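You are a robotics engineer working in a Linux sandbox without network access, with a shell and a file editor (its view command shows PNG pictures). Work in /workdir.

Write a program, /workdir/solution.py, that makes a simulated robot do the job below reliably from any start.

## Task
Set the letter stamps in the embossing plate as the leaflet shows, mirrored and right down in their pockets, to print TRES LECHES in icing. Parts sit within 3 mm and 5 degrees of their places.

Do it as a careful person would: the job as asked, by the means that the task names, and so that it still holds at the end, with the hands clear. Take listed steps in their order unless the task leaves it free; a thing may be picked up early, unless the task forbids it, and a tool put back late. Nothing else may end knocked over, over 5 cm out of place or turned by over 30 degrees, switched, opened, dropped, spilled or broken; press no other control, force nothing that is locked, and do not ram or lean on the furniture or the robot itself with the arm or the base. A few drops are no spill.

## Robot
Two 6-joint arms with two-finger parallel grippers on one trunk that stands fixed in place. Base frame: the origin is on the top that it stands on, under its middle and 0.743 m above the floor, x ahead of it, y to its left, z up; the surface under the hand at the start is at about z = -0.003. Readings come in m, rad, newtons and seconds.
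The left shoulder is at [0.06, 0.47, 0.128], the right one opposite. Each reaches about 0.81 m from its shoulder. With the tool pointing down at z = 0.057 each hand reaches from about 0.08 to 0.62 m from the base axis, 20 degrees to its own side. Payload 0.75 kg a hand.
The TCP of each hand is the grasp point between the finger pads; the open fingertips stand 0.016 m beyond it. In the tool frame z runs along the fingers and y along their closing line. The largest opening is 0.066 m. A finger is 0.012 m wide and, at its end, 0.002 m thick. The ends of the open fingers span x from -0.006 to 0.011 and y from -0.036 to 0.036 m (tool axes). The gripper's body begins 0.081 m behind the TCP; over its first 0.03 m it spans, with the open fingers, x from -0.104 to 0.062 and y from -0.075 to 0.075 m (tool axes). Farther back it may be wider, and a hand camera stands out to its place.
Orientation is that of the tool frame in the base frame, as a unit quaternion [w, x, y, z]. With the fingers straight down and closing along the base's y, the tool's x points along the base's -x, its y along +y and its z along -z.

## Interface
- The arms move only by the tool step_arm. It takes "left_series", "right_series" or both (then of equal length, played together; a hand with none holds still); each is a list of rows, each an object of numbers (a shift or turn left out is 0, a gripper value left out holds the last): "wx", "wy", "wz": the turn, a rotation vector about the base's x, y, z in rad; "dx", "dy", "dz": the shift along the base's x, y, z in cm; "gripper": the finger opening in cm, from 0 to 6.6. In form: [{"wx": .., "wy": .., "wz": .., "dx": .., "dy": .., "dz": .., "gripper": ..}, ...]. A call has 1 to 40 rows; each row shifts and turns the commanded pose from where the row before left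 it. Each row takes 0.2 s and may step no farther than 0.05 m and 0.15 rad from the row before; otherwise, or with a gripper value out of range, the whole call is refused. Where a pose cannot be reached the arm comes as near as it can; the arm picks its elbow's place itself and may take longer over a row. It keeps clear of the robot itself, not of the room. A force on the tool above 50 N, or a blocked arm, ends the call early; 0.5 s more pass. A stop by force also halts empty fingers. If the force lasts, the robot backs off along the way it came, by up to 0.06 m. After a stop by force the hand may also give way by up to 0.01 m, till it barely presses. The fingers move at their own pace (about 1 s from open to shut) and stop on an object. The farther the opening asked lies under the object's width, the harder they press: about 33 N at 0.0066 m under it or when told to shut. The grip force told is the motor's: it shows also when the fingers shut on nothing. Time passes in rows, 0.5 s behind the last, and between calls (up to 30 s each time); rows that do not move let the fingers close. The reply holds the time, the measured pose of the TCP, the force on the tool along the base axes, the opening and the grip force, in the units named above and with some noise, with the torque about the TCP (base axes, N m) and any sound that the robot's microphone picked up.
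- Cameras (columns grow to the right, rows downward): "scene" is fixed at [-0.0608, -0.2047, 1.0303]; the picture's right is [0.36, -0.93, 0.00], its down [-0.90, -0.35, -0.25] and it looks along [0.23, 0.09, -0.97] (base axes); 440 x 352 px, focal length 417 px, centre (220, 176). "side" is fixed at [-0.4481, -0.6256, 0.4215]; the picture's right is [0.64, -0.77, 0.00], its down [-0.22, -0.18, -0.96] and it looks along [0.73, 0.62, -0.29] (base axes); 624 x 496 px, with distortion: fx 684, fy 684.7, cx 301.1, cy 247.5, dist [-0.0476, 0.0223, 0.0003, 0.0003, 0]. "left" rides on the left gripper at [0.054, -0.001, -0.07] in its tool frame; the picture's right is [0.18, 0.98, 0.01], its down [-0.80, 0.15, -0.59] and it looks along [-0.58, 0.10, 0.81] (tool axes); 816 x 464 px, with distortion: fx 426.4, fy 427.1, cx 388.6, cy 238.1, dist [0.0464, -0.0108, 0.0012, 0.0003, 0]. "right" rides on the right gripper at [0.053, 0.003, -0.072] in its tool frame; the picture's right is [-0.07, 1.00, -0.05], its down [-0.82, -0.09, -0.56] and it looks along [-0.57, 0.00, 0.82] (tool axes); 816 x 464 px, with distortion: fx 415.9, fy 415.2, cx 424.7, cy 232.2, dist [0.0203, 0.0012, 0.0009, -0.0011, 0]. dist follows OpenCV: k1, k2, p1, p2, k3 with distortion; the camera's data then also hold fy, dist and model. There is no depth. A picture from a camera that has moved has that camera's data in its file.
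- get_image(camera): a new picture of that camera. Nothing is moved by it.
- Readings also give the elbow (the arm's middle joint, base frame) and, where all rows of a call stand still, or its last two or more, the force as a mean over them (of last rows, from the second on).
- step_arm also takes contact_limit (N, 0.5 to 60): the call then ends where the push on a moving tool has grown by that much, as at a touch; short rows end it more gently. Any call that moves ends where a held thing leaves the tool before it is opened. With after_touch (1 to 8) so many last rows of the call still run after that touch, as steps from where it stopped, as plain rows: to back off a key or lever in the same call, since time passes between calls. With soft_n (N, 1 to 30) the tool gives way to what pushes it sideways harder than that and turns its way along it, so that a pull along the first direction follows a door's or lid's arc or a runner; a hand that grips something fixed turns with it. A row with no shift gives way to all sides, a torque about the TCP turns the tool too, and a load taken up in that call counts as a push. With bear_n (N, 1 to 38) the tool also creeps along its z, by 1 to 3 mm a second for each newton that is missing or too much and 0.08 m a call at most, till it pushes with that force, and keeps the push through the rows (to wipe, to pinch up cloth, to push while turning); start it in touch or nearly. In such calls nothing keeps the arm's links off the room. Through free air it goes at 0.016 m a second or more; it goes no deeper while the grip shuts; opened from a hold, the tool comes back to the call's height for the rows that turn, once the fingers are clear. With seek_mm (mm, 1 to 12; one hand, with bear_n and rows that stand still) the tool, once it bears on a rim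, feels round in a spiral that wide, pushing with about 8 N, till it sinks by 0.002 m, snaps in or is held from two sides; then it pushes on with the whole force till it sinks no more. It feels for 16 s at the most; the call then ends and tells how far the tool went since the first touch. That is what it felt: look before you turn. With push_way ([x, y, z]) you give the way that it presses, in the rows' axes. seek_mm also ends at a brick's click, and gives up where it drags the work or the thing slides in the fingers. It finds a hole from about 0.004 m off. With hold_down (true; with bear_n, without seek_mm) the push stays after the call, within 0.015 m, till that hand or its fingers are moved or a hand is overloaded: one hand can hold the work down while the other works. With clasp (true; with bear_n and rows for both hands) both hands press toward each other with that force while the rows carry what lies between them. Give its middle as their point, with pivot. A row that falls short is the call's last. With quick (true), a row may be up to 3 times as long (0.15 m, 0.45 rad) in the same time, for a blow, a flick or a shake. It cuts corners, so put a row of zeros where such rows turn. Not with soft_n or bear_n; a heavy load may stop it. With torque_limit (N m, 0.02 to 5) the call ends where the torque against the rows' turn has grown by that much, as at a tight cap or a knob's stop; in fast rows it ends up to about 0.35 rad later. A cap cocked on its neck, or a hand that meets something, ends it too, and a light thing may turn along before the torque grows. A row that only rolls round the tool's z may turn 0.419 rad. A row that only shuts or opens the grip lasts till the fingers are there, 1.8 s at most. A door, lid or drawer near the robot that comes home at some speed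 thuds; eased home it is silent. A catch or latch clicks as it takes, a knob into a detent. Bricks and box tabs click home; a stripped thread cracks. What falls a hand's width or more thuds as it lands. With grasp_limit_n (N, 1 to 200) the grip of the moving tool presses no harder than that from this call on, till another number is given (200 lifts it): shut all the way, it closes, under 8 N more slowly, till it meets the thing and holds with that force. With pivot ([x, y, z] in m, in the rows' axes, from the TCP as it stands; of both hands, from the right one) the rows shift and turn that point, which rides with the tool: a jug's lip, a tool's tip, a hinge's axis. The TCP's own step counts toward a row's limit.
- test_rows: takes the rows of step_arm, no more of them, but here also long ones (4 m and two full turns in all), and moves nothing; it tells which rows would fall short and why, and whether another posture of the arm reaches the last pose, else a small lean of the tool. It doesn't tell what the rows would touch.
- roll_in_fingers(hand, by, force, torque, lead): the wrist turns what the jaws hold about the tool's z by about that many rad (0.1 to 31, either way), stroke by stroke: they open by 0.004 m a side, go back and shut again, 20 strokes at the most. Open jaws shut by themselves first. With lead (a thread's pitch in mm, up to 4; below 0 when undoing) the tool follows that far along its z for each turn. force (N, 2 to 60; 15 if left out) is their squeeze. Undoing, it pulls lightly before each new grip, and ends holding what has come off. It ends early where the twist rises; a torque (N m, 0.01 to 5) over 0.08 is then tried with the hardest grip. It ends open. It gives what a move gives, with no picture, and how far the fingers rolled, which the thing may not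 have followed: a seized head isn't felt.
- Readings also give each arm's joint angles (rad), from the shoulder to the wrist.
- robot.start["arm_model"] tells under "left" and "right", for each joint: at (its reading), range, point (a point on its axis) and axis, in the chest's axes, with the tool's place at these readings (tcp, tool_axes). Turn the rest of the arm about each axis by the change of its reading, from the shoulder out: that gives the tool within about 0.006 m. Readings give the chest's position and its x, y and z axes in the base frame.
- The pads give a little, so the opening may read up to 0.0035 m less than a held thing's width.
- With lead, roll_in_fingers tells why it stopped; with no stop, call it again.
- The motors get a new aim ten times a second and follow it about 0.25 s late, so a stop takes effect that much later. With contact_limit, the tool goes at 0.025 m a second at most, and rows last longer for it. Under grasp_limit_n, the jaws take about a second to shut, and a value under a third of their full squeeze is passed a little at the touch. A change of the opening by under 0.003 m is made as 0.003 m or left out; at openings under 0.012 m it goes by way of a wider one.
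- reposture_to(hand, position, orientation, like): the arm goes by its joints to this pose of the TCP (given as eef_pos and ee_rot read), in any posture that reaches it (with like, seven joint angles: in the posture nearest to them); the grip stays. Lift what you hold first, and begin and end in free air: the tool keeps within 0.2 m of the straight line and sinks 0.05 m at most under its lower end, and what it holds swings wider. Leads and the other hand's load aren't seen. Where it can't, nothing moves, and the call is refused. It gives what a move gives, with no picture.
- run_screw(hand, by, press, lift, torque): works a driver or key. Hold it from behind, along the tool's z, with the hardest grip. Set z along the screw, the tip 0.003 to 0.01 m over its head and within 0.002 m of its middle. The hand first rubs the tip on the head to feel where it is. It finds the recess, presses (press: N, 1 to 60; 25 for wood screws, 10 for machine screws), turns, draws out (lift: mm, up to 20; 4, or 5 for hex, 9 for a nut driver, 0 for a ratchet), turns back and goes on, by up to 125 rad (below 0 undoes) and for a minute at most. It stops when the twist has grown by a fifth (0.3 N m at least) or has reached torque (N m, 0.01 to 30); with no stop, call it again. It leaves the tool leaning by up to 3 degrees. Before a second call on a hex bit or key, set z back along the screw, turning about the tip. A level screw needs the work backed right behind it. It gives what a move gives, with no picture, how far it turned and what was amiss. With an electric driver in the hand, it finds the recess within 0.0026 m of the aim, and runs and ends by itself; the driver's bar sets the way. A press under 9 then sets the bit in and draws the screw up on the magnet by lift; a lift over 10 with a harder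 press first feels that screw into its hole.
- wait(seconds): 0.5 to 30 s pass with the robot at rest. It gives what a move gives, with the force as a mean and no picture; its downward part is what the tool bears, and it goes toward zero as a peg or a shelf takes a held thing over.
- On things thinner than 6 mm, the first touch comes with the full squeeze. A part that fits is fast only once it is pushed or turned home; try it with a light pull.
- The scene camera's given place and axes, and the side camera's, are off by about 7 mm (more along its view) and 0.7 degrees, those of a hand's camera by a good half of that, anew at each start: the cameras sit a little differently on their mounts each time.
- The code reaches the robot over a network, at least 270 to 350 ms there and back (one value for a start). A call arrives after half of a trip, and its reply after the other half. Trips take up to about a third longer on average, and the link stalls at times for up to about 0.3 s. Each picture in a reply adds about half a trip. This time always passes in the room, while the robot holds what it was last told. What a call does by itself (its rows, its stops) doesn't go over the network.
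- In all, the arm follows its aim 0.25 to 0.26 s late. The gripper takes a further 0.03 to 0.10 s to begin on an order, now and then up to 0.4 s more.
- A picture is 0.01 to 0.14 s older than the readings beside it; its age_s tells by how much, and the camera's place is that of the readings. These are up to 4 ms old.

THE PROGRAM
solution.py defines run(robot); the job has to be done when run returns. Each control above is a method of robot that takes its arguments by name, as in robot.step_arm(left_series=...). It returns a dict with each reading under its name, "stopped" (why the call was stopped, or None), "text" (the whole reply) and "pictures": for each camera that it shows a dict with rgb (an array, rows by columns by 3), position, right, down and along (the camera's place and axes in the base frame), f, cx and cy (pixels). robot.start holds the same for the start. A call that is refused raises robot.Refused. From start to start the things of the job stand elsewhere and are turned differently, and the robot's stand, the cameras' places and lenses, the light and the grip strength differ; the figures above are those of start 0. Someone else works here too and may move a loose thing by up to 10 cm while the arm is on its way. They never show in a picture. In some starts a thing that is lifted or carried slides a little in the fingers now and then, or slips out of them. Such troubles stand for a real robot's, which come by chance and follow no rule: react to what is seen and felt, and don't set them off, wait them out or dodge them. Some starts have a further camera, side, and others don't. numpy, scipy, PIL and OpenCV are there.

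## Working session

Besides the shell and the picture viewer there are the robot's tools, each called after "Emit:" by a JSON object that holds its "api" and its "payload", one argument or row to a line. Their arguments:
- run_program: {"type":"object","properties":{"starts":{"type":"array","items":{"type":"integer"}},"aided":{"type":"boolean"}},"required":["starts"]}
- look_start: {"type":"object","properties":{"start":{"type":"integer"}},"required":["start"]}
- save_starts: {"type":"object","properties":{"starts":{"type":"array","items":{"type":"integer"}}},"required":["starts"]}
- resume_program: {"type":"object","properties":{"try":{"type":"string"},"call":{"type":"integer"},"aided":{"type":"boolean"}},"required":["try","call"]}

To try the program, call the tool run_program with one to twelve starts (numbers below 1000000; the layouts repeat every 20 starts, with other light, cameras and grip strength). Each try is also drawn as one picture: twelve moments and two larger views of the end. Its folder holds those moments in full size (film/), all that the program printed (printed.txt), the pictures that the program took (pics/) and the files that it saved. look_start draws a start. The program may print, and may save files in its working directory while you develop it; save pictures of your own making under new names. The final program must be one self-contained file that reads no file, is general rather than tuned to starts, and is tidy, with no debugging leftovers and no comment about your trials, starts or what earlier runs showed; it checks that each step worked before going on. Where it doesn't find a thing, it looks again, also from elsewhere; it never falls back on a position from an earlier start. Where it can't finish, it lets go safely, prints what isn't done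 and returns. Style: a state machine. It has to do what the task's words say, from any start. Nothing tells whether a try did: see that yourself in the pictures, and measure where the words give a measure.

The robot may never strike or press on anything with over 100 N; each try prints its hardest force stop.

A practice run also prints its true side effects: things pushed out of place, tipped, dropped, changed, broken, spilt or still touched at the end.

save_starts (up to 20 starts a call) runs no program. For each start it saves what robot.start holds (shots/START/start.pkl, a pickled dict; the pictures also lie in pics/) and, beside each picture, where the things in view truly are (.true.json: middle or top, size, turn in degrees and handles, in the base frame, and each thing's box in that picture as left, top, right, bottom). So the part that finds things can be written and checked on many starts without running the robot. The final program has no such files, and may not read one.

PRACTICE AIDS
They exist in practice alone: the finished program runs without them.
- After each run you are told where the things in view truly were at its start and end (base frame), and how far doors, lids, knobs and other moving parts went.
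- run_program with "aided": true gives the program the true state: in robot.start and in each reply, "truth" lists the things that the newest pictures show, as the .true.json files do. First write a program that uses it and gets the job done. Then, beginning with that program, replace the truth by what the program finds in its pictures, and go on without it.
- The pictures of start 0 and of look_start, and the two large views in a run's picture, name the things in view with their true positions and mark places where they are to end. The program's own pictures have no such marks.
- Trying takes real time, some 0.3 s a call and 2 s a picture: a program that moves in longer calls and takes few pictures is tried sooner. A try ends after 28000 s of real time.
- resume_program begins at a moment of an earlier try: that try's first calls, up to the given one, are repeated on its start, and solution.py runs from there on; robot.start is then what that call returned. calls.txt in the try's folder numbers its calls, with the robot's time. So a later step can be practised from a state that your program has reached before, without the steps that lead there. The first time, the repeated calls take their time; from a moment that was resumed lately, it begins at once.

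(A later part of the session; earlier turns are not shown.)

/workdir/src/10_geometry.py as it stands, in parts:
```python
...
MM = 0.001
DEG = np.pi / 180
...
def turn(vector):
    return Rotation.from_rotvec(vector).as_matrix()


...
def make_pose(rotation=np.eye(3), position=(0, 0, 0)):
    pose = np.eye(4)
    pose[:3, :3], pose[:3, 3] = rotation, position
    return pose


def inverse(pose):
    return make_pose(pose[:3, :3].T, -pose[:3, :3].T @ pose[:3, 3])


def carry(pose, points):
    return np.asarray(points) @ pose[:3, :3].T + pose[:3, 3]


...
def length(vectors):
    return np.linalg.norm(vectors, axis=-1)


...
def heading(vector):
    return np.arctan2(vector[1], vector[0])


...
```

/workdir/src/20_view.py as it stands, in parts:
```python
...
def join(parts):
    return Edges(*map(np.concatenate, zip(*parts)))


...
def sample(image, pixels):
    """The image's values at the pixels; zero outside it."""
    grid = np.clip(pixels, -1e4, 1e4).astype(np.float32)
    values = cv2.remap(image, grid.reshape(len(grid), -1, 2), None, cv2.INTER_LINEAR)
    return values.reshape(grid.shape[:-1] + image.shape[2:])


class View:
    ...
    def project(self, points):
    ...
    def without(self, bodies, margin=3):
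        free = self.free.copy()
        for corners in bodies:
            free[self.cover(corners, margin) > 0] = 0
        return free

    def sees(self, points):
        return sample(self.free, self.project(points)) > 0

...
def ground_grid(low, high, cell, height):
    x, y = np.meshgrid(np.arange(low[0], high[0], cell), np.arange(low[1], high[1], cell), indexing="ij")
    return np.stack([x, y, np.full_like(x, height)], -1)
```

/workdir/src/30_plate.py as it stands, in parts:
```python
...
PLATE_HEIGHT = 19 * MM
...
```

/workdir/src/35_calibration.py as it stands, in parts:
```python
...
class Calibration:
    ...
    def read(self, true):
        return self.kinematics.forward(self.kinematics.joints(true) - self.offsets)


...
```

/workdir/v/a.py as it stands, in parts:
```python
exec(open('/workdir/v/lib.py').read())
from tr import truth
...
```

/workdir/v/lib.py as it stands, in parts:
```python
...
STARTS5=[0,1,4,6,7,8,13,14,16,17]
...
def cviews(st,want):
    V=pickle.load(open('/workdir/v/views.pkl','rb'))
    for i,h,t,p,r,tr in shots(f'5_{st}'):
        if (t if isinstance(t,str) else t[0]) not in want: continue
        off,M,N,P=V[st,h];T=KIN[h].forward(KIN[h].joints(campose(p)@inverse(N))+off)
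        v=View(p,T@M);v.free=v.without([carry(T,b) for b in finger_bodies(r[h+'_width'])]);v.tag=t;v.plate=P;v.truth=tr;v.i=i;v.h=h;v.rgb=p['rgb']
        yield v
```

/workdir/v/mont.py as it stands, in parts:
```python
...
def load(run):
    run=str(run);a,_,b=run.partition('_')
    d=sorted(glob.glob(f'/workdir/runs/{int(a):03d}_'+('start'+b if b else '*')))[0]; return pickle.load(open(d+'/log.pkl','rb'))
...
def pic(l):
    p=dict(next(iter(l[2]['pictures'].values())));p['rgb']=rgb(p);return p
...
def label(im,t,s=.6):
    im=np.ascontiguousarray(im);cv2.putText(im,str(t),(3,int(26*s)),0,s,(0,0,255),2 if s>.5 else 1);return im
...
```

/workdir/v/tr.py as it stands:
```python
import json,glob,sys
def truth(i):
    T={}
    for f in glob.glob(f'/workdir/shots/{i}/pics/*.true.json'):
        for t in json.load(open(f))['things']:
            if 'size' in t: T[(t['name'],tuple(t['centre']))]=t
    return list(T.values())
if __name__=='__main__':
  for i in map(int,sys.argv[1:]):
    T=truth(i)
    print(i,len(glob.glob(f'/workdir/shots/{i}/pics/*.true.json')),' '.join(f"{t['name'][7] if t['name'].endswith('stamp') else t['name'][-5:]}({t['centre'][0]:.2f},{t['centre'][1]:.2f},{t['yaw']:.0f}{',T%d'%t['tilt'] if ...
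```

View /workdir/v/m.png

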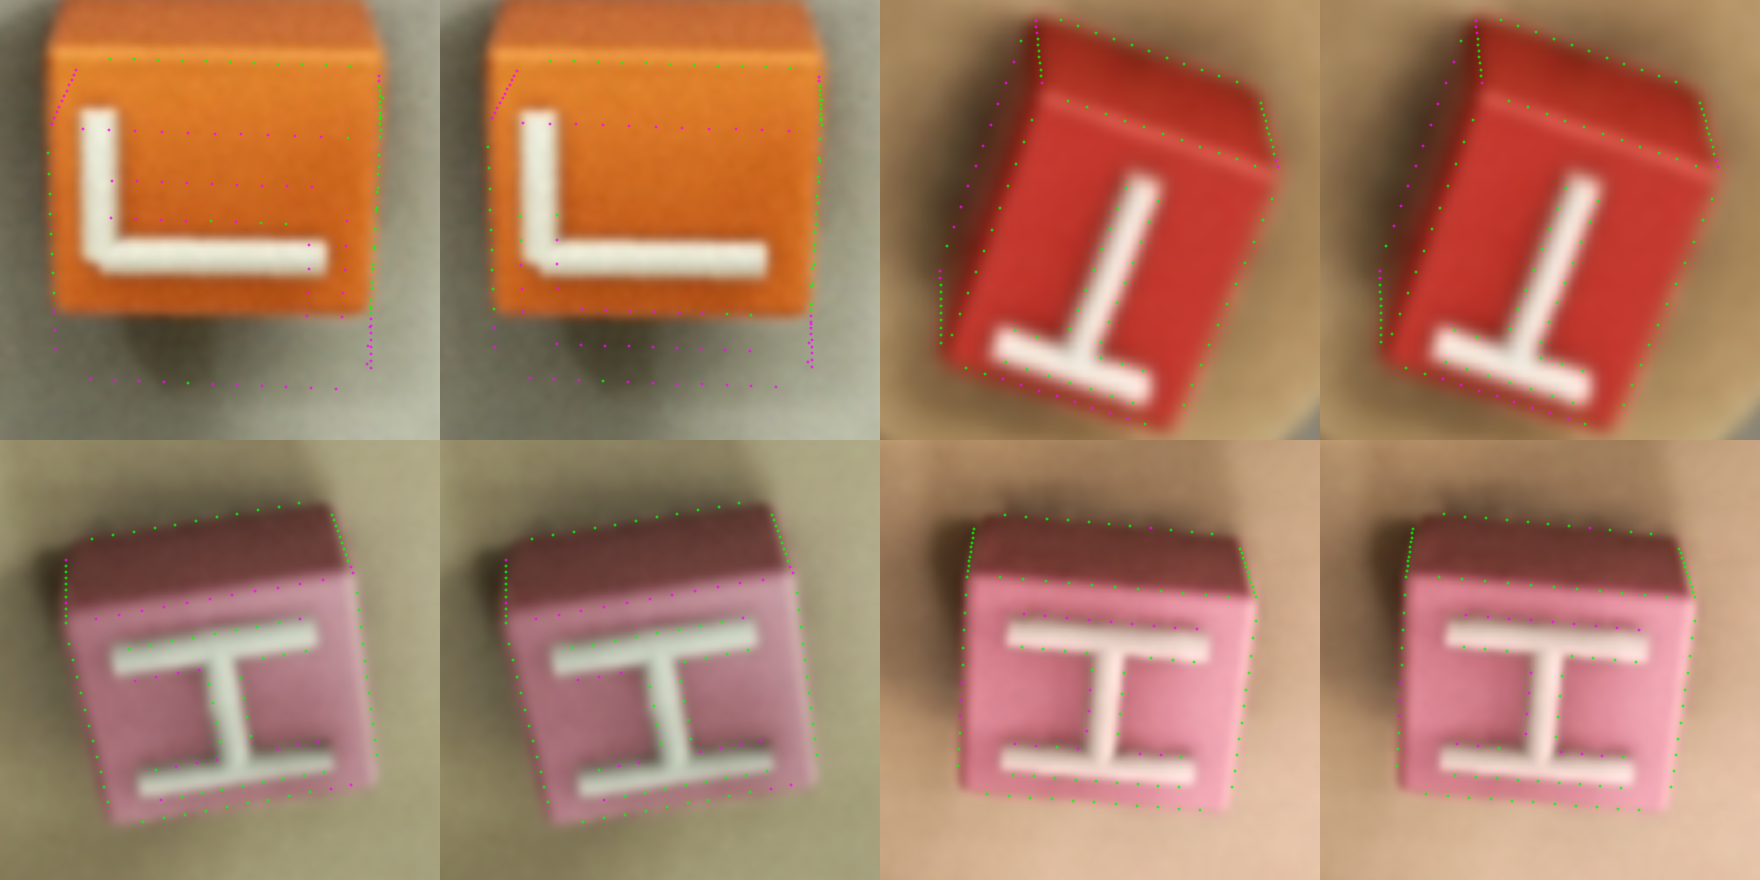

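```bash
cd /workdir
cat > v/col.py <<'E'
exec(open('/workdir/v/lib.py').read())
from tr import truth
D=[]
for st in STARTS5:
  vs=list(cviews(st,['survey']));T=truth(st);pl=[x for x in T if 'plate' in x['name']][0]
  for h in('left','right'):
    hv=[v for v in vs if v.h==h];W=[]
    for v in hv:
        p=carry(v.plate,[[x*MM,0,0] for x in range(-90,91,10)]);ok=v.sees(p)
        if ok.sum()>5: W.append(np.median(sample(v.image,v.project(p))[ok],0))
    w=np.median(W,0)
    if st<5: print(st,h,np.round(W).astype(int).tolist())
    for v in hv:
        sh=(v.plate[:3,3]-pl['centre'])*[1,1,0]*.7
        for t in v.truth:
            c=np.array(t['centre'])+sh
            if length(c-v.eye)>.5: continue
            if t['name'].endswith('stamp'):
                g=ground_grid(c[:2]-.008,c[:2]+.008,.001,c[2]+.003).reshape(-1,3)
                if not v.sees(g).all(): continue
                px=sample(v.image,v.project(g))/w;ch=px.max(1)-px.min(1);D.append((t['name'][7].upper(),st,h,np.median(px[ch>np.percentile(ch,50)],0)))
            elif 'board' in t['name']:
                g=ground_grid(c[:2]-.08,c[:2]+.08,.005,c[2]+.003).reshape(-1,3);ok=v.sees(g)
                if ok.mean()>.3: D.append(('b',st,h,np.median(sample(v.image,v.project(g))[ok]/w,0)))
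        g=ground_grid((.3,-.5),(.5,.5),.01,0).reshape(-1,3);ok=v.sees(g)&(abs(g[:,1])>.38)
        if ok.sum()>30: D.append(('t',st,h,np.median(sample(v.image,v.project(g))[ok]/w,0)))
im=np.full((700,1440,3),255,np.uint8)
for k in 'TRESLCHAPbt':
    x=np.array([d[3] for d in D if d[0]==k],np.float32);hsv=cv2.cvtColor(x[None],cv2.COLOR_RGB2HSV)[0]
    hsv[:,0]=(hsv[:,0]+40)%360-40
    print(k,len(x),'hue',np.percentile(hsv[:,0],[0,10,50,90,100]).round(),'sat',np.percentile(hsv[:,1],[0,10,50,90,100]).round(2),'val',np.percentile(hsv[:,2],[0,10,50,90,100]).round(2))
    for a,c in zip(hsv,x): cv2.putText(im,k,(int((a[0]+40)*4),int(690-a[1]*670)),0,.4,tuple(float(min(q*170,220)) for q in c[::-1]),1)
cv2.imwrite('v/m.png',im)
E
OMP_NUM_THREADS=1 python3 v/col.py
```

```text
0 left [[186, 200, 180], [181, 196, 175], [170, 184, 164], [175, 188, 169]]
0 right [[202, 210, 188], [203, 210, 188], [184, 190, 171], [206, 213, 192]]
1 left [[255, 250, 213], [255, 254, 217], [245, 235, 198], [254, 245, 206]]
1 right [[234, 232, 206], [238, 236, 210], [242, 239, 213], [249, 246, 219]]
4 left [[230, 220, 223], [221, 211, 214], [214, 204, 207], [204, 196, 195]]
4 right [[230, 214, 209], [240, 222, 217], [241, 224, 218], [213, 198, 192]]
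T 35 hue [-5. -1.  7. 12. 13.] sat [0.57 0.64 0.71 0.93 0.98] val [0.7  0.74 0.83 0.94 0.98]
R 27 hue [109. 123. 130. 137. 143.] sat [0.23 0.27 0.36 0.46 0.51] val [0.47 0.66 0.74 0.85 0.9 ]
E 93 hue [42. 47. 52. 56. 63.] sat [0.4  0.5  0.62 0.76 0.92] val [0.75 0.82 0.93 1.01 1.1 ]
S 56 hue [203. 208. 217. 222. 223.] sat [0.38 0.45 0.54 0.62 0.64] val [0.64 0.7  0.85 0.98 1.01]
L 29 hue [26. 28. 31. 37. 40.] sat [0.41 0.47 0.64 0.75 0.82] val [0.81 0.88 0.95 1.05 1.14]
C 34 hue [266. 268. 273. 282. 285.] sat [0.31 0.39 0.48 0.51 0.56] val [0.58 0.65 0.76 0.86 0.98]
H 30 hue [-34. -31. -23. -16. -13.] sat [0.16 0.2  0.28 0.34 0.34] val [0.69 0.82 0.94 1.01 1.1 ]
A 31 hue [171. 177. 184. 187. 188.] sat [0.29 0.42 0.51 0.6  0.68] val [0.68 0.74 0.78 0.84 0.87]
P 30 hue [10. 19. 23. 28. 29.] sat [0.33 0.44 0.53 0.69 0.77] val [0.42 0.48 0.54 0.67 0.72]
b 80 hue [30. 36. 40. 46. 47.] sat [0.15 0.18 0.24 0.35 0.46] val [0.68 0.78 0.84 0.92 1.01]
t 126 hue [-19. 189. 231. 283. 314.] sat [0.01 0.03 0.05 0.08 0.1 ] val [0.56 0.63 0.78 0.94 1.14]
```

```bash
cd /workdir && cat > src/45_survey.py <<'E'
# ------------------------------------------------------ surveying the table

HUES = {"T": 5, "P": 21, "L": 32, "E": 53, "R": 128, "A": 182, "S": 215, "C": 274, "H": 337}
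LEAFLET_SLOPE = 54 * DEG
LEAFLET_SHEET = 0.36

Blob = namedtuple("Blob", "letter centre")


def hue_gap(a, b):
    return np.abs((a - b + 180) % 360 - 180)


def plate_white(view, plate):
    """The colour in which the picture shows the bare strip amid the plate."""
    points = carry(plate, np.outer(np.linspace(-90, 90, 19) * MM, X))
    return sample(view.image, view.project(points))[view.sees(points)]


def letter_by_colour(hue, value):
    letters = ("TP" if hue < 40 else HUES) if value < 0.7 else set(HUES) - {"P"}
    return min(letters, key=lambda letter: hue_gap(hue, HUES[letter]))


def spot_stamps(view, white, height, free):
    """The stamp-sized patches of colour in a picture, placed at the given height."""
    cell = 1.5 * MM
    grid = ground_grid((-0.1, -0.62), (0.66, 0.62), cell, height)
    pixels = view.project(grid)
    hue, saturation, value = cv2.split(cv2.cvtColor(sample(view.image, pixels) / white, cv2.COLOR_RGB2HSV))
    coloured = (sample(free, pixels) > 0) & overlooks(view, grid) & (saturation > 0.12) & (value > 0.25)
    woody = coloured & (hue_gap(hue, 40) < 45)
    wood = np.median(saturation[woody]) if woody.sum() > 2500 else 0.24
    vivid = coloured & np.where(woody, saturation > 1.3 * wood + 0.07, saturation * value > 0.12)
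    blobs = []
    for middle, width in ((5, 12), (27, 13), (55, 15), (128, 35), (180, 16), (215, 18), (274, 25), (335, 22)):
        mask = vivid & (hue_gap(hue, middle) < width)
        inner, outer = (cv2.GaussianBlur(mask.astype(np.float32), (0, 0), size * MM / cell) for size in (7, 17))
        merit = inner - outer
        for peak in zip(*np.nonzero((merit > 0.2) & (merit == cv2.dilate(merit, np.ones((19, 19)))))):
            patch = mask & (length(grid - grid[peak]) < 12 * MM)
            tint = (middle + np.median((hue[patch] - middle + 180) % 360 - 180)) % 360
            blobs.append((merit[peak], Blob(letter_by_colour(tint, np.percentile(value[patch], 70)), grid[peak])))
    kept = []
    for merit, blob in sorted(blobs, key=lambda entry: -entry[0]):
        if all(length(blob.centre - other.centre) > 16 * MM for other in kept):
            kept.append(blob)
            DBG[tuple(blob.centre)]=merit
    return kept
DBG={}

def overlooks(view, points):
    """Whether the points are near enough, and seen steeply enough, to make out a stamp there."""
    sight = view.eye - points
    return length(sight) < np.minimum(0.58, 1.75 * sight[..., 2])


def leaflet_frame(plate, distance, yaw):
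    """The frame of the leaflet's sloping face: the origin on its foot, x to the right and y up the sheet."""
    foot = plate[:3, 3] + distance * X - PLATE_HEIGHT * Z
    return make_pose(turn(yaw * Z) @ turn(LEAFLET_SLOPE * X), foot)


def find_leaflet(views, plate):
    """The frame of the leaflet's face, centred on its foot, and half its width.

    The face is the plane on which the print in the different pictures falls together.
    """
    cell = 4 * MM
    sheet = ground_grid((-0.4, 0.03), (0.4, 0.2), cell, 0)

    def agreement(frame, blur):
        points = carry(frame, sheet)
        layers = []
        for view in views:
            pixels = view.project(points)
            valid = cv2.erode(sample(view.free, pixels), np.ones((5, 5)))
            tone = np.log(sample(view.image, pixels).mean(-1) + 20)
            detail = cv2.GaussianBlur(tone, (0, 0), blur) - cv2.GaussianBlur(tone, (0, 0), 2 * blur)
            layers.append(valid * np.tanh(detail / 0.03))
        return (np.sum(layers, 0) ** 2 - np.sum(np.square(layers), 0)).mean(1) / len(views)

    def best(distances, yaws, blur):
        return max(product(distances, yaws), key=lambda place: agreement(leaflet_frame(plate, *place), blur).sum())

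    distance, yaw = best(np.arange(0.06, 0.28, 0.012), np.arange(-120, -59, 6) * DEG, 1.5)
    distance, yaw = best(distance + np.arange(-9, 10, 3) * MM, yaw + np.arange(-4.5, 5, 1.5) * DEG, 0.7)
    frame = leaflet_frame(plate, distance, yaw)
    profile = agreement(frame, 0.7)
    DBG['p']=profile
    total = np.r_[0, np.cumsum(np.minimum(profile / np.percentile(profile, 75), 0.5) - 0.2)]
    first, last = np.unravel_index(np.triu(total - total[:, None]).argmax(), (len(total),) * 2)
    middle = sheet[0, 0, 0] + (first + last - 1) * cell / 2
    return frame @ make_pose(position=middle * X), (last - first) * cell / 2


E
cat > v/sv.py <<'E'
exec(open('/workdir/v/lib.py').read())
from tr import truth
for st in map(int,sys.argv[1:]):
  vs=list(cviews(st,['survey']));T=truth(st);P=vs[0].plate;pl=[x for x in T if 'plate' in x['name']][0];sh=(P[:3,3]-pl['centre'])*[1,1,0]
  lf=[x for v in vs for x in v.truth+T if 'leaflet' in x['name']]
  t0=time.time();F,hw=find_leaflet([v for i,v in enumerate(vs) if i%7>3],P);t1=time.time()-t0
  if lf:
    lf=lf[0];R=turn(lf['yaw']*DEG*Z);foot=np.array(lf['centre'])+sh-R[:,1]*lf['size'][1]/2
    print(st,'leaflet',(R.T@(F[:3,3]-foot)/MM).round()[:2],round(heading(F[:3,0])/DEG-lf['yaw'],1),round((hw-lf['size'][0]/2)/MM),lf['size'],round(t1,1))
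  quad=carry(F,[(x,y,0) for x in(-hw-.01,hw+.01) for y in(0,LEAFLET_SHEET)])
  found={};false=[];t0=time.time()
  for h in('left','right'):
    hv=[v for v in vs if v.h==h];w=np.median(np.vstack([plate_white(v,P) for v in hv]),0)
    for v in hv+[v for v in cviews(st,['look','hover']) if v.h==h]:
        S=[t for t in v.truth+T if t['name'].endswith('stamp')]
        pts=carry(F,ground_grid((-hw-.01,0),(hw+.02,LEAFLET_SHEET),.01,0).reshape(-1,3));pts=pts[carry(inverse(v.pose),pts)[:,2]>.02]
        for b in spot_stamps(v,w,P[2,3],v.without([pts] if len(pts) else [])):
            t=min(S,key=lambda t:length(t['centre']+sh-b.centre));d=length((t['centre']+sh-b.centre)[:2]);m=DBG[tuple(b.centre)]
            if d>.025 or t['name'][7].upper()!=b.letter: false.append((v.i,b.letter,t['name'][7] if d<.025 else b.centre[:2].round(2).tolist(),round(float(m),2)))
            elif v.tag=='survey': found.setdefault((b.letter,*np.round(t['centre'][:2],2)),[]).append((m,d))
  print('  found',len(found),'of',len([t for t in T if t['name'].endswith('stamp')]),' '.join(f'{k[0]}{len(x)}:{max(x)[0]:.2f}/{max(y for _,y in x)*1000:.0f}' for k,x in found.items()),round(time.time()-t0))
  print('  false',false)
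E
export OMP_NUM_THREADS=1; (python3 v/sv.py 0 1 4 6 7 > v/o0 2>&1 & python3 v/sv.py 8 13 14 16 17 > v/o1 2>&1; wait); cat v/o0 v/o1
```

```text
0 leaflet [ 31. -20.] 2.0 -9 [0.449, 0.206, 0.284] 1.3
  found 12 of 12 E4:0.57/6 S4:0.57/5 L2:0.53/10 C5:0.57/2 T4:0.52/5 P3:0.34/8 A5:0.53/3 H5:0.53/5 S5:0.55/6 R5:0.49/10 E4:0.57/10 E4:0.56/6 7
  false [(5, 'S', [0.13, 0.56], 0.41), (5, 'S', [0.16, 0.53], 0.4), (5, 'S', [0.16, 0.55], 0.39), (7, 'S', [0.16, 0.4], 0.41), (7, 'P', 'e', 0.28), (7, 'S', [0.14, 0.37], 0.21), (9, 'P', 'l', 0.5), (9, 'P', 'e', 0.28), (11, 'S', [0.0, 0.37], 0.46), (11, 'S', [0.13, 0.38], 0.45), (17, 'S', [-0.01, -0.05], 0.4), (17, 'S', [-0.06, 0.01], 0.24), (90, 'S', [0.15, -0.39], 0.45), (90, 'S', [-0.01, -0.38], 0.4), (90, 'S', [-0.05, -0.4], 0.4), (92, 'S', [-0.0, -0.37], 0.38)]
1 leaflet [ 23. -66.] -29.0 -29 [0.447, 0.205, 0.282] 1.3
  found 12 of 12 S4:0.56/9 E4:0.55/12 C4:0.55/4 L4:0.54/17 P6:0.51/18 S3:0.55/20 T5:0.53/8 A5:0.51/6 E3:0.55/5 E3:0.57/8 R4:0.48/9 H3:0.43/5 8
  false [(7, 'P', 's', 0.28), (13, 'S', [0.53, 0.15], 0.24), (15, 'S', [0.59, 0.1], 0.52), (15, 'S', [0.62, 0.07], 0.31), (15, 'E', [0.59, 0.08], 0.27), (17, 'T', 'h', 0.46), (17, 'E', [0.59, 0.09], 0.38), (17, 'S', [0.58, 0.11], 0.37), (17, 'S', [0.52, 0.1], 0.32), (30, 'E', [0.61, 0.07], 0.44), (30, 'S', [0.61, 0.1], 0.4), (30, 'L', [0.42, 0.16], 0.31), (30, 'L', [0.4, 0.12], 0.26), (40, 'S', [0.44, 0.14], 0.54), (47, 'P', 'l', 0.53), (47, 'S', [0.46, 0.15], 0.35), (52, 'E', [0.38, 0.29], 0.35), (110, 'P', 'a', 0.39), (110, 'S', [0.45, 0.1], 0.3), (135, 'P', 't', 0.21), (137, 'P', 't', 0.56)]
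4 leaflet [-75. -50.] -17.0 -33 [0.406, 0.186, 0.256] 1.3
  found 12 of 12 E4:0.56/4 T4:0.51/6 R5:0.54/3 S5:0.57/2 H5:0.52/10 P4:0.48/8 S4:0.57/3 E5:0.57/11 A5:0.53/5 L4:0.52/9 C4:0.57/4 E3:0.57/8 8
  false [(9, 'P', 'e', 0.33), (17, 'S', [-0.01, -0.05], 0.26), (110, 'T', [0.52, -0.12], 0.46), (110, 'E', [0.52, -0.07], 0.46), (110, 'L', [0.48, -0.15], 0.42), (110, 'E', [0.48, -0.13], 0.41), (110, 'C', [0.48, -0.11], 0.35), (110, 'H', [0.48, -0.09], 0.34), (110, 'R', [0.52, -0.09], 0.28), (112, 'R', [0.52, -0.11], 0.22), (135, 'P', 'l', 0.46), (140, 'L', [0.48, -0.15], 0.44), (140, 'T', [0.54, -0.11], 0.43), (140, 'S', [0.54, -0.04], 0.43), (140, 'S', [0.48, -0.05], 0.41), (140, 'E', [0.55, -0.06], 0.39), (140, 'H', [0.48, -0.09], 0.38), (140, 'C', [0.48, -0.11], 0.37), (140, 'E', [0.48, -0.13], 0.34), (140, 'E', [0.48, -0.07], 0.32), (140, 'R', [0.53, -0.09], 0.28), (142, 'C', [0.49, -0.1], 0.36), (142, 'E', [0.49, -0.06], 0.33), (142, 'H', [0.49, -0.08], 0.32), (142, 'E', [0.48, -0.12], 0.28), (147, 'E', [0.44, -0.29], 0.21)]
6 leaflet [ 298. -251.] -25.0 -74 [0.391, 0.18, 0.247] 1.3
  found 8 of 12 L4:0.46/6 E4:0.56/4 S5:0.57/2 C5:0.57/4 R6:0.53/21 P4:0.47/18 E1:0.54/4 T2:0.54/10 8
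  false [(7, 'L', 'e', 0.41), (9, 'T', 'l', 0.46), (9, 'L', 'e', 0.46), (9, 'S', [0.66, 0.22], 0.45), (9, 'S', [0.57, 0.21], 0.44), (9, 'L', [0.21, 0.19], 0.42), (9, 'E', [0.56, 0.19], 0.37), (9, 'T', 'p', 0.33), (9, 'L', 's', 0.3), (9, 'P', 'c', 0.29), (11, 'L', [0.37, 0.24], 0.49), (11, 'T', 'p', 0.48), (13, 'T', 'p', 0.42), (13, 'L', 'c', 0.29), (15, 'H', [0.56, 0.15], 0.52), (15, 'S', [0.56, 0.19], 0.47), (15, 'S', [0.65, 0.16], 0.44), (15, 'H', [0.64, 0.1], 0.42), (15, 'E', [0.56, 0.17], 0.37), (15, 'T', 'p', 0.33), (15, 'L', 'p', 0.32), (15, 'S', [0.5, -0.05], 0.29), (15, 'L', [0.65, 0.13], 0.28), (15, 'H', [0.41, -0.11], 0.25), (15, 'S', [0.59, 0.16], 0.24), (15, 'C', [0.54, 0.13], 0.23), (17, 'H', 't', 0.53), (17, 'H', [0.56, 0.16], 0.52), (17, 'H', [0.54, 0.07], 0.48), (17, 'S', [0.58, 0.08], 0.47), (17, 'T', [0.57, 0.01], 0.45), (17, 'S', [0.54, 0.1], 0.44), (17, 'C', [0.53, 0.05], 0.44), (17, 'R', [0.57, 0.04], 0.4), (17, 'T', [0.53, 0.01], 0.37), (17, 'L', [0.53, 0.03], 0.34), (17, 'L', [0.58, 0.06], 0.34), (17, 'L', [0.54, 0.09], 0.3), (17, 'C', [0.54, 0.14], 0.25), (30, 'T', 'p', 0.49), (42, 'L', 'e', 0.48), (45, 'T', 'p', 0.43), (50, 'T', 'p', 0.5), (50, 'L', [0.38, 0.24], 0.39), (52, 'L', [0.37, 0.24], 0.39), (55, 'L', 'e', 0.47), (55, 'T', 'p', 0.44), (57, 'T', 'p', 0.42), (57, 'P', 's', 0.21), (100, 'E', [0.49, -0.62], 0.27), (102, 'P', [0.17, -0.6], 0.48), (102, 'P', [0.14, -0.6], 0.28), (110, 'T', [0.54, -0.08], 0.41), (110, 'E', [0.5, -0.09], 0.29), (112, 'T', [0.54, -0.1], 0.47), (112, 'E', [0.55, -0.05], 0.46), (112, 'S', [0.55, -0.03], 0.44), (112, 'L', [0.5, -0.12], 0.43), (112, 'L', [0.53, 0.04], 0.42), (112, 'E', [0.5, -0.1], 0.42), (112, 'L', [0.37, 0.18], 0.42), (112, 'L', [0.36, 0.14], 0.42), (112, 'E', [0.5, -0.04], 0.41), (112, 'H', [0.5,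 -0.06], 0.39), (112, 'C', [0.5, -0.08], 0.38), (112, 'S', [0.51, -0.02], 0.37), (112, 'R', [0.54, -0.07], 0.36), (112, 'L', 'c', 0.28), (112, 'T', [0.57, 0.07], 0.27), (127, 'T', [0.51, -0.11], 0.44), (127, 'E', [0.51, -0.09], 0.34), (127, 'C', [0.51, -0.07], 0.26), (135, 'L', 's', 0.36), (135, 'P', 'a', 0.31), (137, 'P', 'e', 0.3)]
7 leaflet [ -2. -40.] 0.0 -34 [0.413, 0.189, 0.261] 1.3
  found 12 of 12 E3:0.56/9 L3:0.46/14 R5:0.49/8 S5:0.57/5 C4:0.54/5 P6:0.46/16 S5:0.57/2 T5:0.53/5 A5:0.49/8 E4:0.56/8 E3:0.56/7 H2:0.35/3 7
  false [(7, 'E', 'r', 0.3), (9, 'L', [0.19, 0.18], 0.43), (9, 'L', [0.21, 0.2], 0.34), (9, 'L', 'r', 0.28), (9, 'P', 'c', 0.28), (11, 'E', 'r', 0.28), (11, 'E', [0.33, 0.26], 0.22), (13, 'L', 'r', 0.33), (13, 'S', [0.46, 0.1], 0.22), (15, 'P', 't', 0.36), (35, 'S', [0.47, 0.1], 0.22), (37, 'P', 'c', 0.28), (37, 'E', [0.33, 0.21], 0.22), (42, 'L', [0.3, 0.21], 0.41), (42, 'P', [0.21, 0.23], 0.28), (42, 'P', 'c', 0.21), (92, 'P', [0.13, -0.59], 0.46), (94, 'P', 't', 0.38), (94, 'P', 'h', 0.28), (94, 'L', 's', 0.27), (96, 'T', 'h', 0.47), (96, 'L', 't', 0.32), (96, 'L', 's', 0.28), (96, 'L', [0.43, -0.19], 0.27), (98, 'L', 't', 0.3), (98, 'L', 's', 0.23), (100, 'P', 't', 0.35), (100, 'P', 'h', 0.3), (100, 'P', 'a', 0.24), (100, 'P', 's', 0.22), (102, 'P', 'c', 0.27), (115, 'L', [0.28, -0.15], 0.44), (115, 'P', 't', 0.21), (117, 'L', [0.25, -0.15], 0.5), (117, 'T', 'h', 0.46), (117, 'P', 'a', 0.23), (120, 'L', 's', 0.25), (125, 'L', [0.26, -0.2], 0.54), (125, 'P', 'h', 0.2), (127, 'L', [0.27, -0.16], 0.51), (127, 'T', 'h', 0.43), (127, 'L', [0.23, -0.18], 0.4), (130, 'L', 't', 0.4), (130, 'L', [0.27, -0.15], 0.27)]
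8 leaflet [160. -15.] 18.0 -103 [0.423, 0.194, 0.267] 1.3
  found 12 of 12 S3:0.57/2 E5:0.56/18 E4:0.56/7 S5:0.56/6 P4:0.44/13 R4:0.49/10 C4:0.57/3 A4:0.53/3 T5:0.49/17 E3:0.55/3 L3:0.44/12 H3:0.48/10 10
  false [(9, 'P', 'e', 0.39), (9, 'L', [0.22, 0.18], 0.33), (11, 'P', 'e', 0.29), (15, 'E', [0.59, 0.08], 0.41), (15, 'H', [0.58, 0.06], 0.41), (15, 'L', 'p', 0.38), (15, 'C', [0.57, 0.04], 0.2), (17, 'C', [0.56, -0.05], 0.44), (17, 'S', [0.56, 0.01], 0.42), (17, 'R', [0.6, -0.08], 0.41), (17, 'E', [0.55, -0.07], 0.4), (17, 'H', [0.56, -0.03], 0.38), (17, 'E', [0.56, -0.01], 0.38), (17, 'T', [0.6, -0.1], 0.3), (17, 'E', [0.6, -0.05], 0.26), (32, 'P', 'e', 0.24), (37, 'L', [0.41, 0.19], 0.46), (40, 'L', [0.33, 0.21], 0.21), (42, 'S', [0.39, 0.23], 0.31), (47, 'P', 'e', 0.39), (47, 'L', [0.34, 0.2], 0.32), (52, 'P', 'e', 0.41), (52, 'P', [0.27, 0.22], 0.28), (52, 'P', [0.23, 0.25], 0.22), (55, 'L', 'p', 0.49), (102, 'P', 't', 0.21), (106, 'P', 'l', 0.46), (106, 'T', 'h', 0.37), (106, 'P', 't', 0.36), (106, 'P', 'c', 0.29), (106, 'P', 'e', 0.21), (108, 'P', 't', 0.33), (108, 'P', 'c', 0.32), (112, 'E', [0.61, 0.01], 0.49), (112, 'S', [0.61, 0.04], 0.48), (112, 'T', [0.6, -0.03], 0.46), (112, 'E', [0.55, -0.04], 0.46), (112, 'E', [0.56, 0.02], 0.44), (112, 'S', [0.57, 0.04], 0.44), (112, 'R', [0.6, -0.01], 0.38), (112, 'C', [0.56, -0.02], 0.36), (112, 'H', [0.56, 0.0], 0.23), (125, 'P', 'c', 0.27), (125, 'P', 'l', 0.2), (127, 'P', 'c', 0.28), (127, 'P', 't', 0.28), (130, 'P', 'l', 0.44), (130, 'P', 't', 0.34), (132, 'P', 'l', 0.44), (132, 'T', 'h', 0.34), (132, 'P', [0.33, -0.26], 0.23), (135, 'P', 'l', 0.47), (135, 'P', 't', 0.26), (135, 'P', 'c', 0.23), (137, 'P', 'l', 0.5), (137, 'E', [0.42, -0.34], 0.41), (137, 'P', [0.33, -0.26], 0.3), (140, 'P', 'c', 0.21), (142, 'P',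 'c', 0.31), (145, 'P', 'l', 0.38), (145, 'P', 't', 0.37), (150, 'P', 'l', 0.48), (150, 'P', 't', 0.23)]
13 leaflet [ 62. -79.] 27.5 -27 [0.406, 0.186, 0.256] 1.4
  found 12 of 12 E3:0.57/11 L3:0.53/13 S5:0.56/5 C5:0.55/5 P7:0.49/16 R2:0.46/12 E6:0.57/16 A5:0.51/4 T6:0.50/12 H6:0.48/4 E4:0.56/10 S4:0.56/3 8
  false [(11, 'P', 'c', 0.36), (13, 'P', 'c', 0.24), (15, 'S', [0.62, 0.11], 0.5), (15, 'S', [0.53, 0.15], 0.47), (15, 'E', [0.53, 0.13], 0.47), (15, 'E', [0.62, 0.08], 0.39), (15, 'S', [0.56, 0.11], 0.33), (15, 'T', [0.52, 0.11], 0.26), (15, 'R', [0.56, 0.07], 0.23), (15, 'P', 'c', 0.21), (17, 'T', 'h', 0.38), (37, 'P', 'c', 0.29), (37, 'P', 's', 0.27), (40, 'P', 'c', 0.29), (94, 'P', 'h', 0.3), (117, 'P', 'e', 0.24), (122, 'P', [0.39, -0.32], 0.27), (127, 'P', 'e', 0.34), (127, 'P', [0.39, -0.37], 0.31), (127, 'L', [0.41, -0.27], 0.24), (135, 'P', 'e', 0.43)]
14 leaflet [ 90. -55.] 20.5 -117 [0.394, 0.18, 0.249] 1.3
  found 12 of 12 L3:0.52/14 R4:0.55/6 S3:0.55/7 H4:0.51/9 P5:0.48/12 E1:0.56/6 S5:0.57/3 C5:0.55/4 T5:0.54/8 A5:0.52/3 E4:0.57/10 E4:0.57/5 8
  false [(7, 'L', [0.32, 0.32], 0.42), (7, 'L', [0.43, 0.31], 0.41), (7, 'L', [0.37, 0.31], 0.4), (7, 'L', 'e', 0.3), (9, 'P', 'e', 0.43), (9, 'L', 'h', 0.21), (15, 'L', 'h', 0.25), (17, 'P', 't', 0.29), (37, 'L', [0.44, 0.31], 0.52), (50, 'P', 'h', 0.26), (52, 'P', 'h', 0.36), (102, 'P', 'e', 0.33), (104, 'P', 'e', 0.25), (108, 'P', 'e', 0.27), (108, 'L', [0.58, -0.23], 0.21), (112, 'S', [0.62, 0.0], 0.42), (112, 'E', [0.62, -0.02], 0.41), (112, 'T', [0.62, 0.06], 0.25), (137, 'L', [0.36, -0.24], 0.45), (137, 'L', 't', 0.33), (137, 'P', 's', 0.3)]
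16 leaflet [ 56. -58.] 23.5 13 [0.398, 0.183, 0.252] 1.3
  found 12 of 12 L4:0.55/15 E4:0.57/7 H5:0.56/4 R5:0.56/4 P6:0.53/16 S3:0.54/6 A4:0.55/3 E4:0.57/3 E4:0.56/2 C3:0.56/4 T4:0.50/7 S2:0.57/0 8
  false [(7, 'S', [0.17, 0.39], 0.34), (9, 'L', 'e', 0.36), (9, 'L', 'h', 0.31), (9, 'L', 'r', 0.22), (17, 'S', [-0.01, -0.05], 0.41), (17, 'S', [-0.07, 0.01], 0.29), (17, 'S', [0.56, 0.02], 0.28), (37, 'P', [0.33, 0.27], 0.38), (37, 'T', 'h', 0.37), (37, 'L', [0.44, 0.13], 0.21), (47, 'P', 'e', 0.3), (50, 'P', 'h', 0.21), (99, 'P', 'e', 0.27), (101, 'P', 'e', 0.4), (101, 'P', 'e', 0.3), (122, 'P', 'e', 0.48), (122, 'P', 'e', 0.42), (122, 'P', 't', 0.39), (132, 'P', 'e', 0.5), (132, 'P', 'e', 0.47), (132, 'P', [0.39, -0.4], 0.31), (135, 'P', 'e', 0.44), (137, 'P', 'e', 0.56), (137, 'P', 't', 0.3), (140, 'P', 'e', 0.41)]
17 leaflet [ 99. -81.] 35.5 -66 [0.44, 0.202, 0.278] 1.3
  found 12 of 11 L4:0.50/12 S5:0.56/9 E4:0.56/16 C5:0.57/3 T6:0.54/8 P4:0.47/11 A5:0.56/4 S5:0.57/6 E4:0.57/10 E4:0.57/3 R4:0.50/4 H4:0.41/5 7
  false [(9, 'P', 'c', 0.3), (11, 'P', [0.19, 0.15], 0.51), (11, 'P', 'c', 0.27), (11, 'P', [0.16, 0.23], 0.23), (13, 'P', 'c', 0.34), (13, 'P', 's', 0.25), (15, 'S', [0.6, 0.09], 0.5), (15, 'S', [0.5, 0.14], 0.46), (15, 'E', [0.5, 0.11], 0.43), (15, 'E', [0.49, -0.06], 0.41), (15, 'P', 'c', 0.39), (15, 'P', 't', 0.39), (15, 'S', [0.53, 0.1], 0.23), (17, 'H', [0.5, 0.1], 0.42), (17, 'S', [0.49, 0.04], 0.42), (17, 'S', [-0.02, -0.06], 0.4), (17, 'E', [0.5, 0.13], 0.38), (17, 'S', [0.5, 0.15], 0.35), (17, 'S', [0.53, 0.12], 0.28), (30, 'E', [0.52, 0.11], 0.24), (30, 'H', [0.52, 0.1], 0.21), (32, 'P', 't', 0.38), (42, 'P', 'c', 0.22), (57, 'P', [0.24, 0.2], 0.49), (106, 'P', 'e', 0.47), (106, 'P', 'h', 0.46), (108, 'P', 'e', 0.46), (108, 'P', [0.33, -0.37], 0.33), (108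, 'P', 'r', 0.31), (110, 'P', [0.3, 0.1], 0.27), (112, 'P', 't', 0.32), (125, 'P', 'e', 0.38), (127, 'P', [0.36, -0.32], 0.48), (127, 'P', 'e', 0.39), (130, 'P', [0.36, -0.32], 0.48), (137, 'P', 'e', 0.49)]
```

```bash
cd /workdir && cat > v/a.py <<'E'
exec(open('/workdir/v/lib.py').read())
from tr import truth
ims=[]
for st in [0,4]:
  vs=list(cviews(st,['survey']));T=truth(st);P=vs[0].plate;pl=[x for x in T if 'plate' in x['name']][0];sh=(P[:3,3]-pl['centre'])*[1,1,0]
  lf=[x for v in vs for x in v.truth+T if 'leaflet' in x['name']][0];R=turn(lf['yaw']*DEG*Z);foot=np.array(lf['centre'])+sh-R[:,1]*lf['size'][1]/2;foot[2]=P[2,3]-.019
  views=[v for i,v in enumerate(vs) if i%7>3];sheet=ground_grid((-0.3, -0.03), (0.3, 0.35), .002, 0)
  def ag(d,s,y):
    F=make_pose(turn(y*DEG*Z)@R@turn(s*DEG*X),foot+d*R[:,1]);pts=carry(F,sheet);Ls=[]
    for v in views:
        px=v.project(pts);valid=cv2.erode(sample(v.free,px),np.ones((9,9)));t=np.log(sample(v.image,px).mean(-1)+20)
        Ls.append(valid*np.tanh((cv2.GaussianBlur(t,(0,0),2)-cv2.GaussianBlur(t,(0,0),4))/.03))
    return (np.sum(Ls,0)**2-np.sum(np.square(Ls),0)),pts
  r=sorted([(ag(d,s,0)[0].mean(),d,s) for d in np.arange(-.02,.03,.01) for s in range(45,85,3)])[::-1];print(lf,np.round(r[:4],3).tolist())
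  a,pts=ag(*r[0][1:],0)
  for v in views[1:3]+views[4:]: ims.append(sample(v.image,v.project(pts)).astype(np.uint8).transpose(1,0,2)[::-1,:,::-1])
  ims.append(cv2.cvtColor(np.clip(128+a*30,0,255).astype(np.uint8).T[::-1].copy(),cv2.COLOR_GRAY2BGR))
for st in[0,2,4,5,7,9,10,11,12]:
  p=pickle.load(open(f'shots/{st}/start.pkl','rb'))['pictures'].get('side')
  if p and len(ims)<15: ims.append(cv2.resize(np.asarray(p['rgb'])[:,:,::-1],(300,240)))
grid(ims,5)
E
OMP_NUM_THREADS=1 python3 v/a.py
```

```text
{'name': 'embosser leaflet', 'centre': [0.47, -0.034, 0.139], 'size': [0.449, 0.206, 0.284], 'yaw': -98.0, 'tilt': 0, 'foot_top_z': [-0.003, 0.281], 'box': [-50, 38, 545, 486]} [[2.959, 0.0, 63.0], [2.952, -0.01, 57.0], [2.703, -0.01, 54.0], [2.604, 0.0, 60.0]]
{'name': 'embosser leaflet', 'centre': [0.541, 0.008, 0.127], 'size': [0.406, 0.186, 0.256], 'yaw': -91.0, 'tilt': 0, 'foot_top_z': [-0.001, 0.255], 'box': [-36, 185, 413, 472]} [[1.104, 0.0, 63.0], [1.022, -0.01, 57.0], [0.992, -0.02, 48.0], [0.982, 0.0, 66.0]]
```

View /workdir/v/m.png

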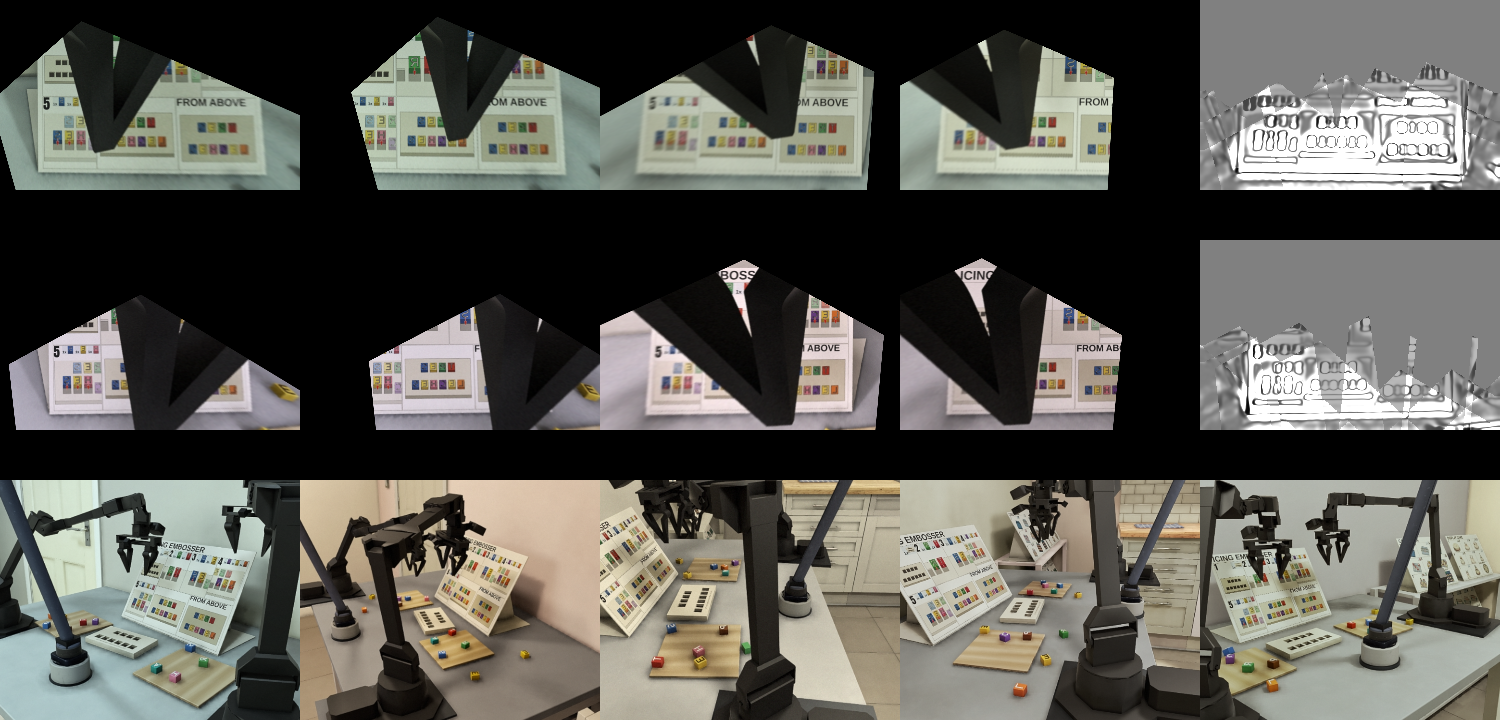

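```bash
cd /workdir && python3 - <<'E'
s=open('src/45_survey.py').read()
s=s.replace('54 * DEG','62 * DEG').replace('LEAFLET_SHEET = 0.36','LEAFLET_SHEET = 0.33').replace('(-0.4, 0.03), (0.4, 0.2)','(-0.4, 0.04), (0.4, 0.2)').replace('detail / 0.03','detail / 0.08')
open('src/45_survey.py','w').write(s)
E
cat > v/lf.py <<'E'
exec(open('/workdir/v/lib.py').read())
from tr import truth
ims=[]
for st in STARTS5:
  vs=list(cviews(st,['survey']));T=truth(st);P=vs[0].plate;pl=[x for x in T if 'plate' in x['name']][0];sh=(P[:3,3]-pl['centre'])*[1,1,0]
  lf=[x for v in vs for x in v.truth+T if 'leaflet' in x['name']][0]
  t0=time.time();F,hw=find_leaflet([v for i,v in enumerate(vs) if i%7>2],P);t1=time.time()-t0
  R=turn(lf['yaw']*DEG*Z);foot=np.array(lf['centre'])+sh-R[:,1]*lf['size'][1]/2
  print(st,'leaflet',(R.T@(F[:3,3]-foot)/MM).round()[:2],round(heading(F[:3,0])/DEG-lf['yaw'],1),round((hw-lf['size'][0]/2)/MM),round(t1,1))
  p=DBG['p'];im=np.full((120,400,3),255,np.uint8);cv2.polylines(im,[np.c_[np.arange(len(p))*2,100-p/p.max()*95].astype(np.int32)],False,0);cv2.line(im,(0,100),(400,100),(200,200,200))
  c=(foot-P[:3,3])[1]/R[1,0]
  for e in(-1,1): x=int(200+(c+e*lf['size'][0]/2)/.002);cv2.line(im,(x,0),(x,120),(0,0,255))
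  ims.append(label(im,st))
grid(ims,4)
E
OMP_NUM_THREADS=1 python3 v/lf.py
```

```text
0 leaflet [14. -1.] -1.0 -3 1.5
1 leaflet [ 70. -57.] 31.0 -23 1.5
4 leaflet [  5. -36.] 1.0 -37 1.6
6 leaflet [ 54. -21.] 9.5 -23 1.6
7 leaflet [ -0. -34.] 0.0 -32 1.6
8 leaflet [ 91. -37.] 37.5 -5 1.6
13 leaflet [ -9. -59.] 15.5 41 1.5
14 leaflet [ 49. -86.] 38.5 -37 1.4
16 leaflet [ 68. -39.] 28.0 35 1.4
17 leaflet [ 87. -59.] 35.5 -56 1.5
```

View /workdir/v/m.png

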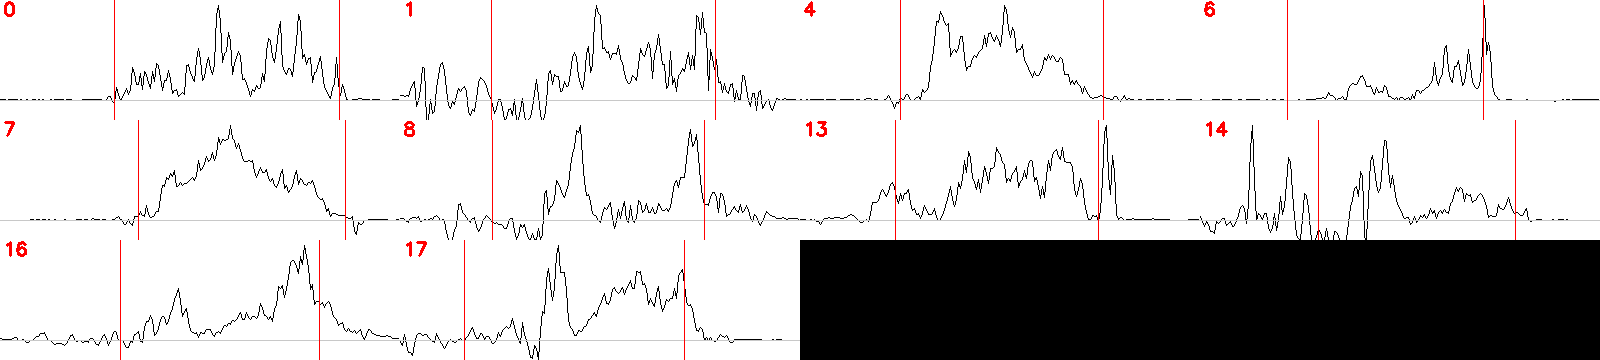

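```bash
cd /workdir && cat > v/a.py <<'E'
exec(open('/workdir/v/lib.py').read())
grid([label(pic(load(f'5_{st}')[3])['rgb'][:,:,::-1].copy(),st) for st in STARTS5],4)
E
OMP_NUM_THREADS=1 python3 v/a.py
```

```text
(no output)
```

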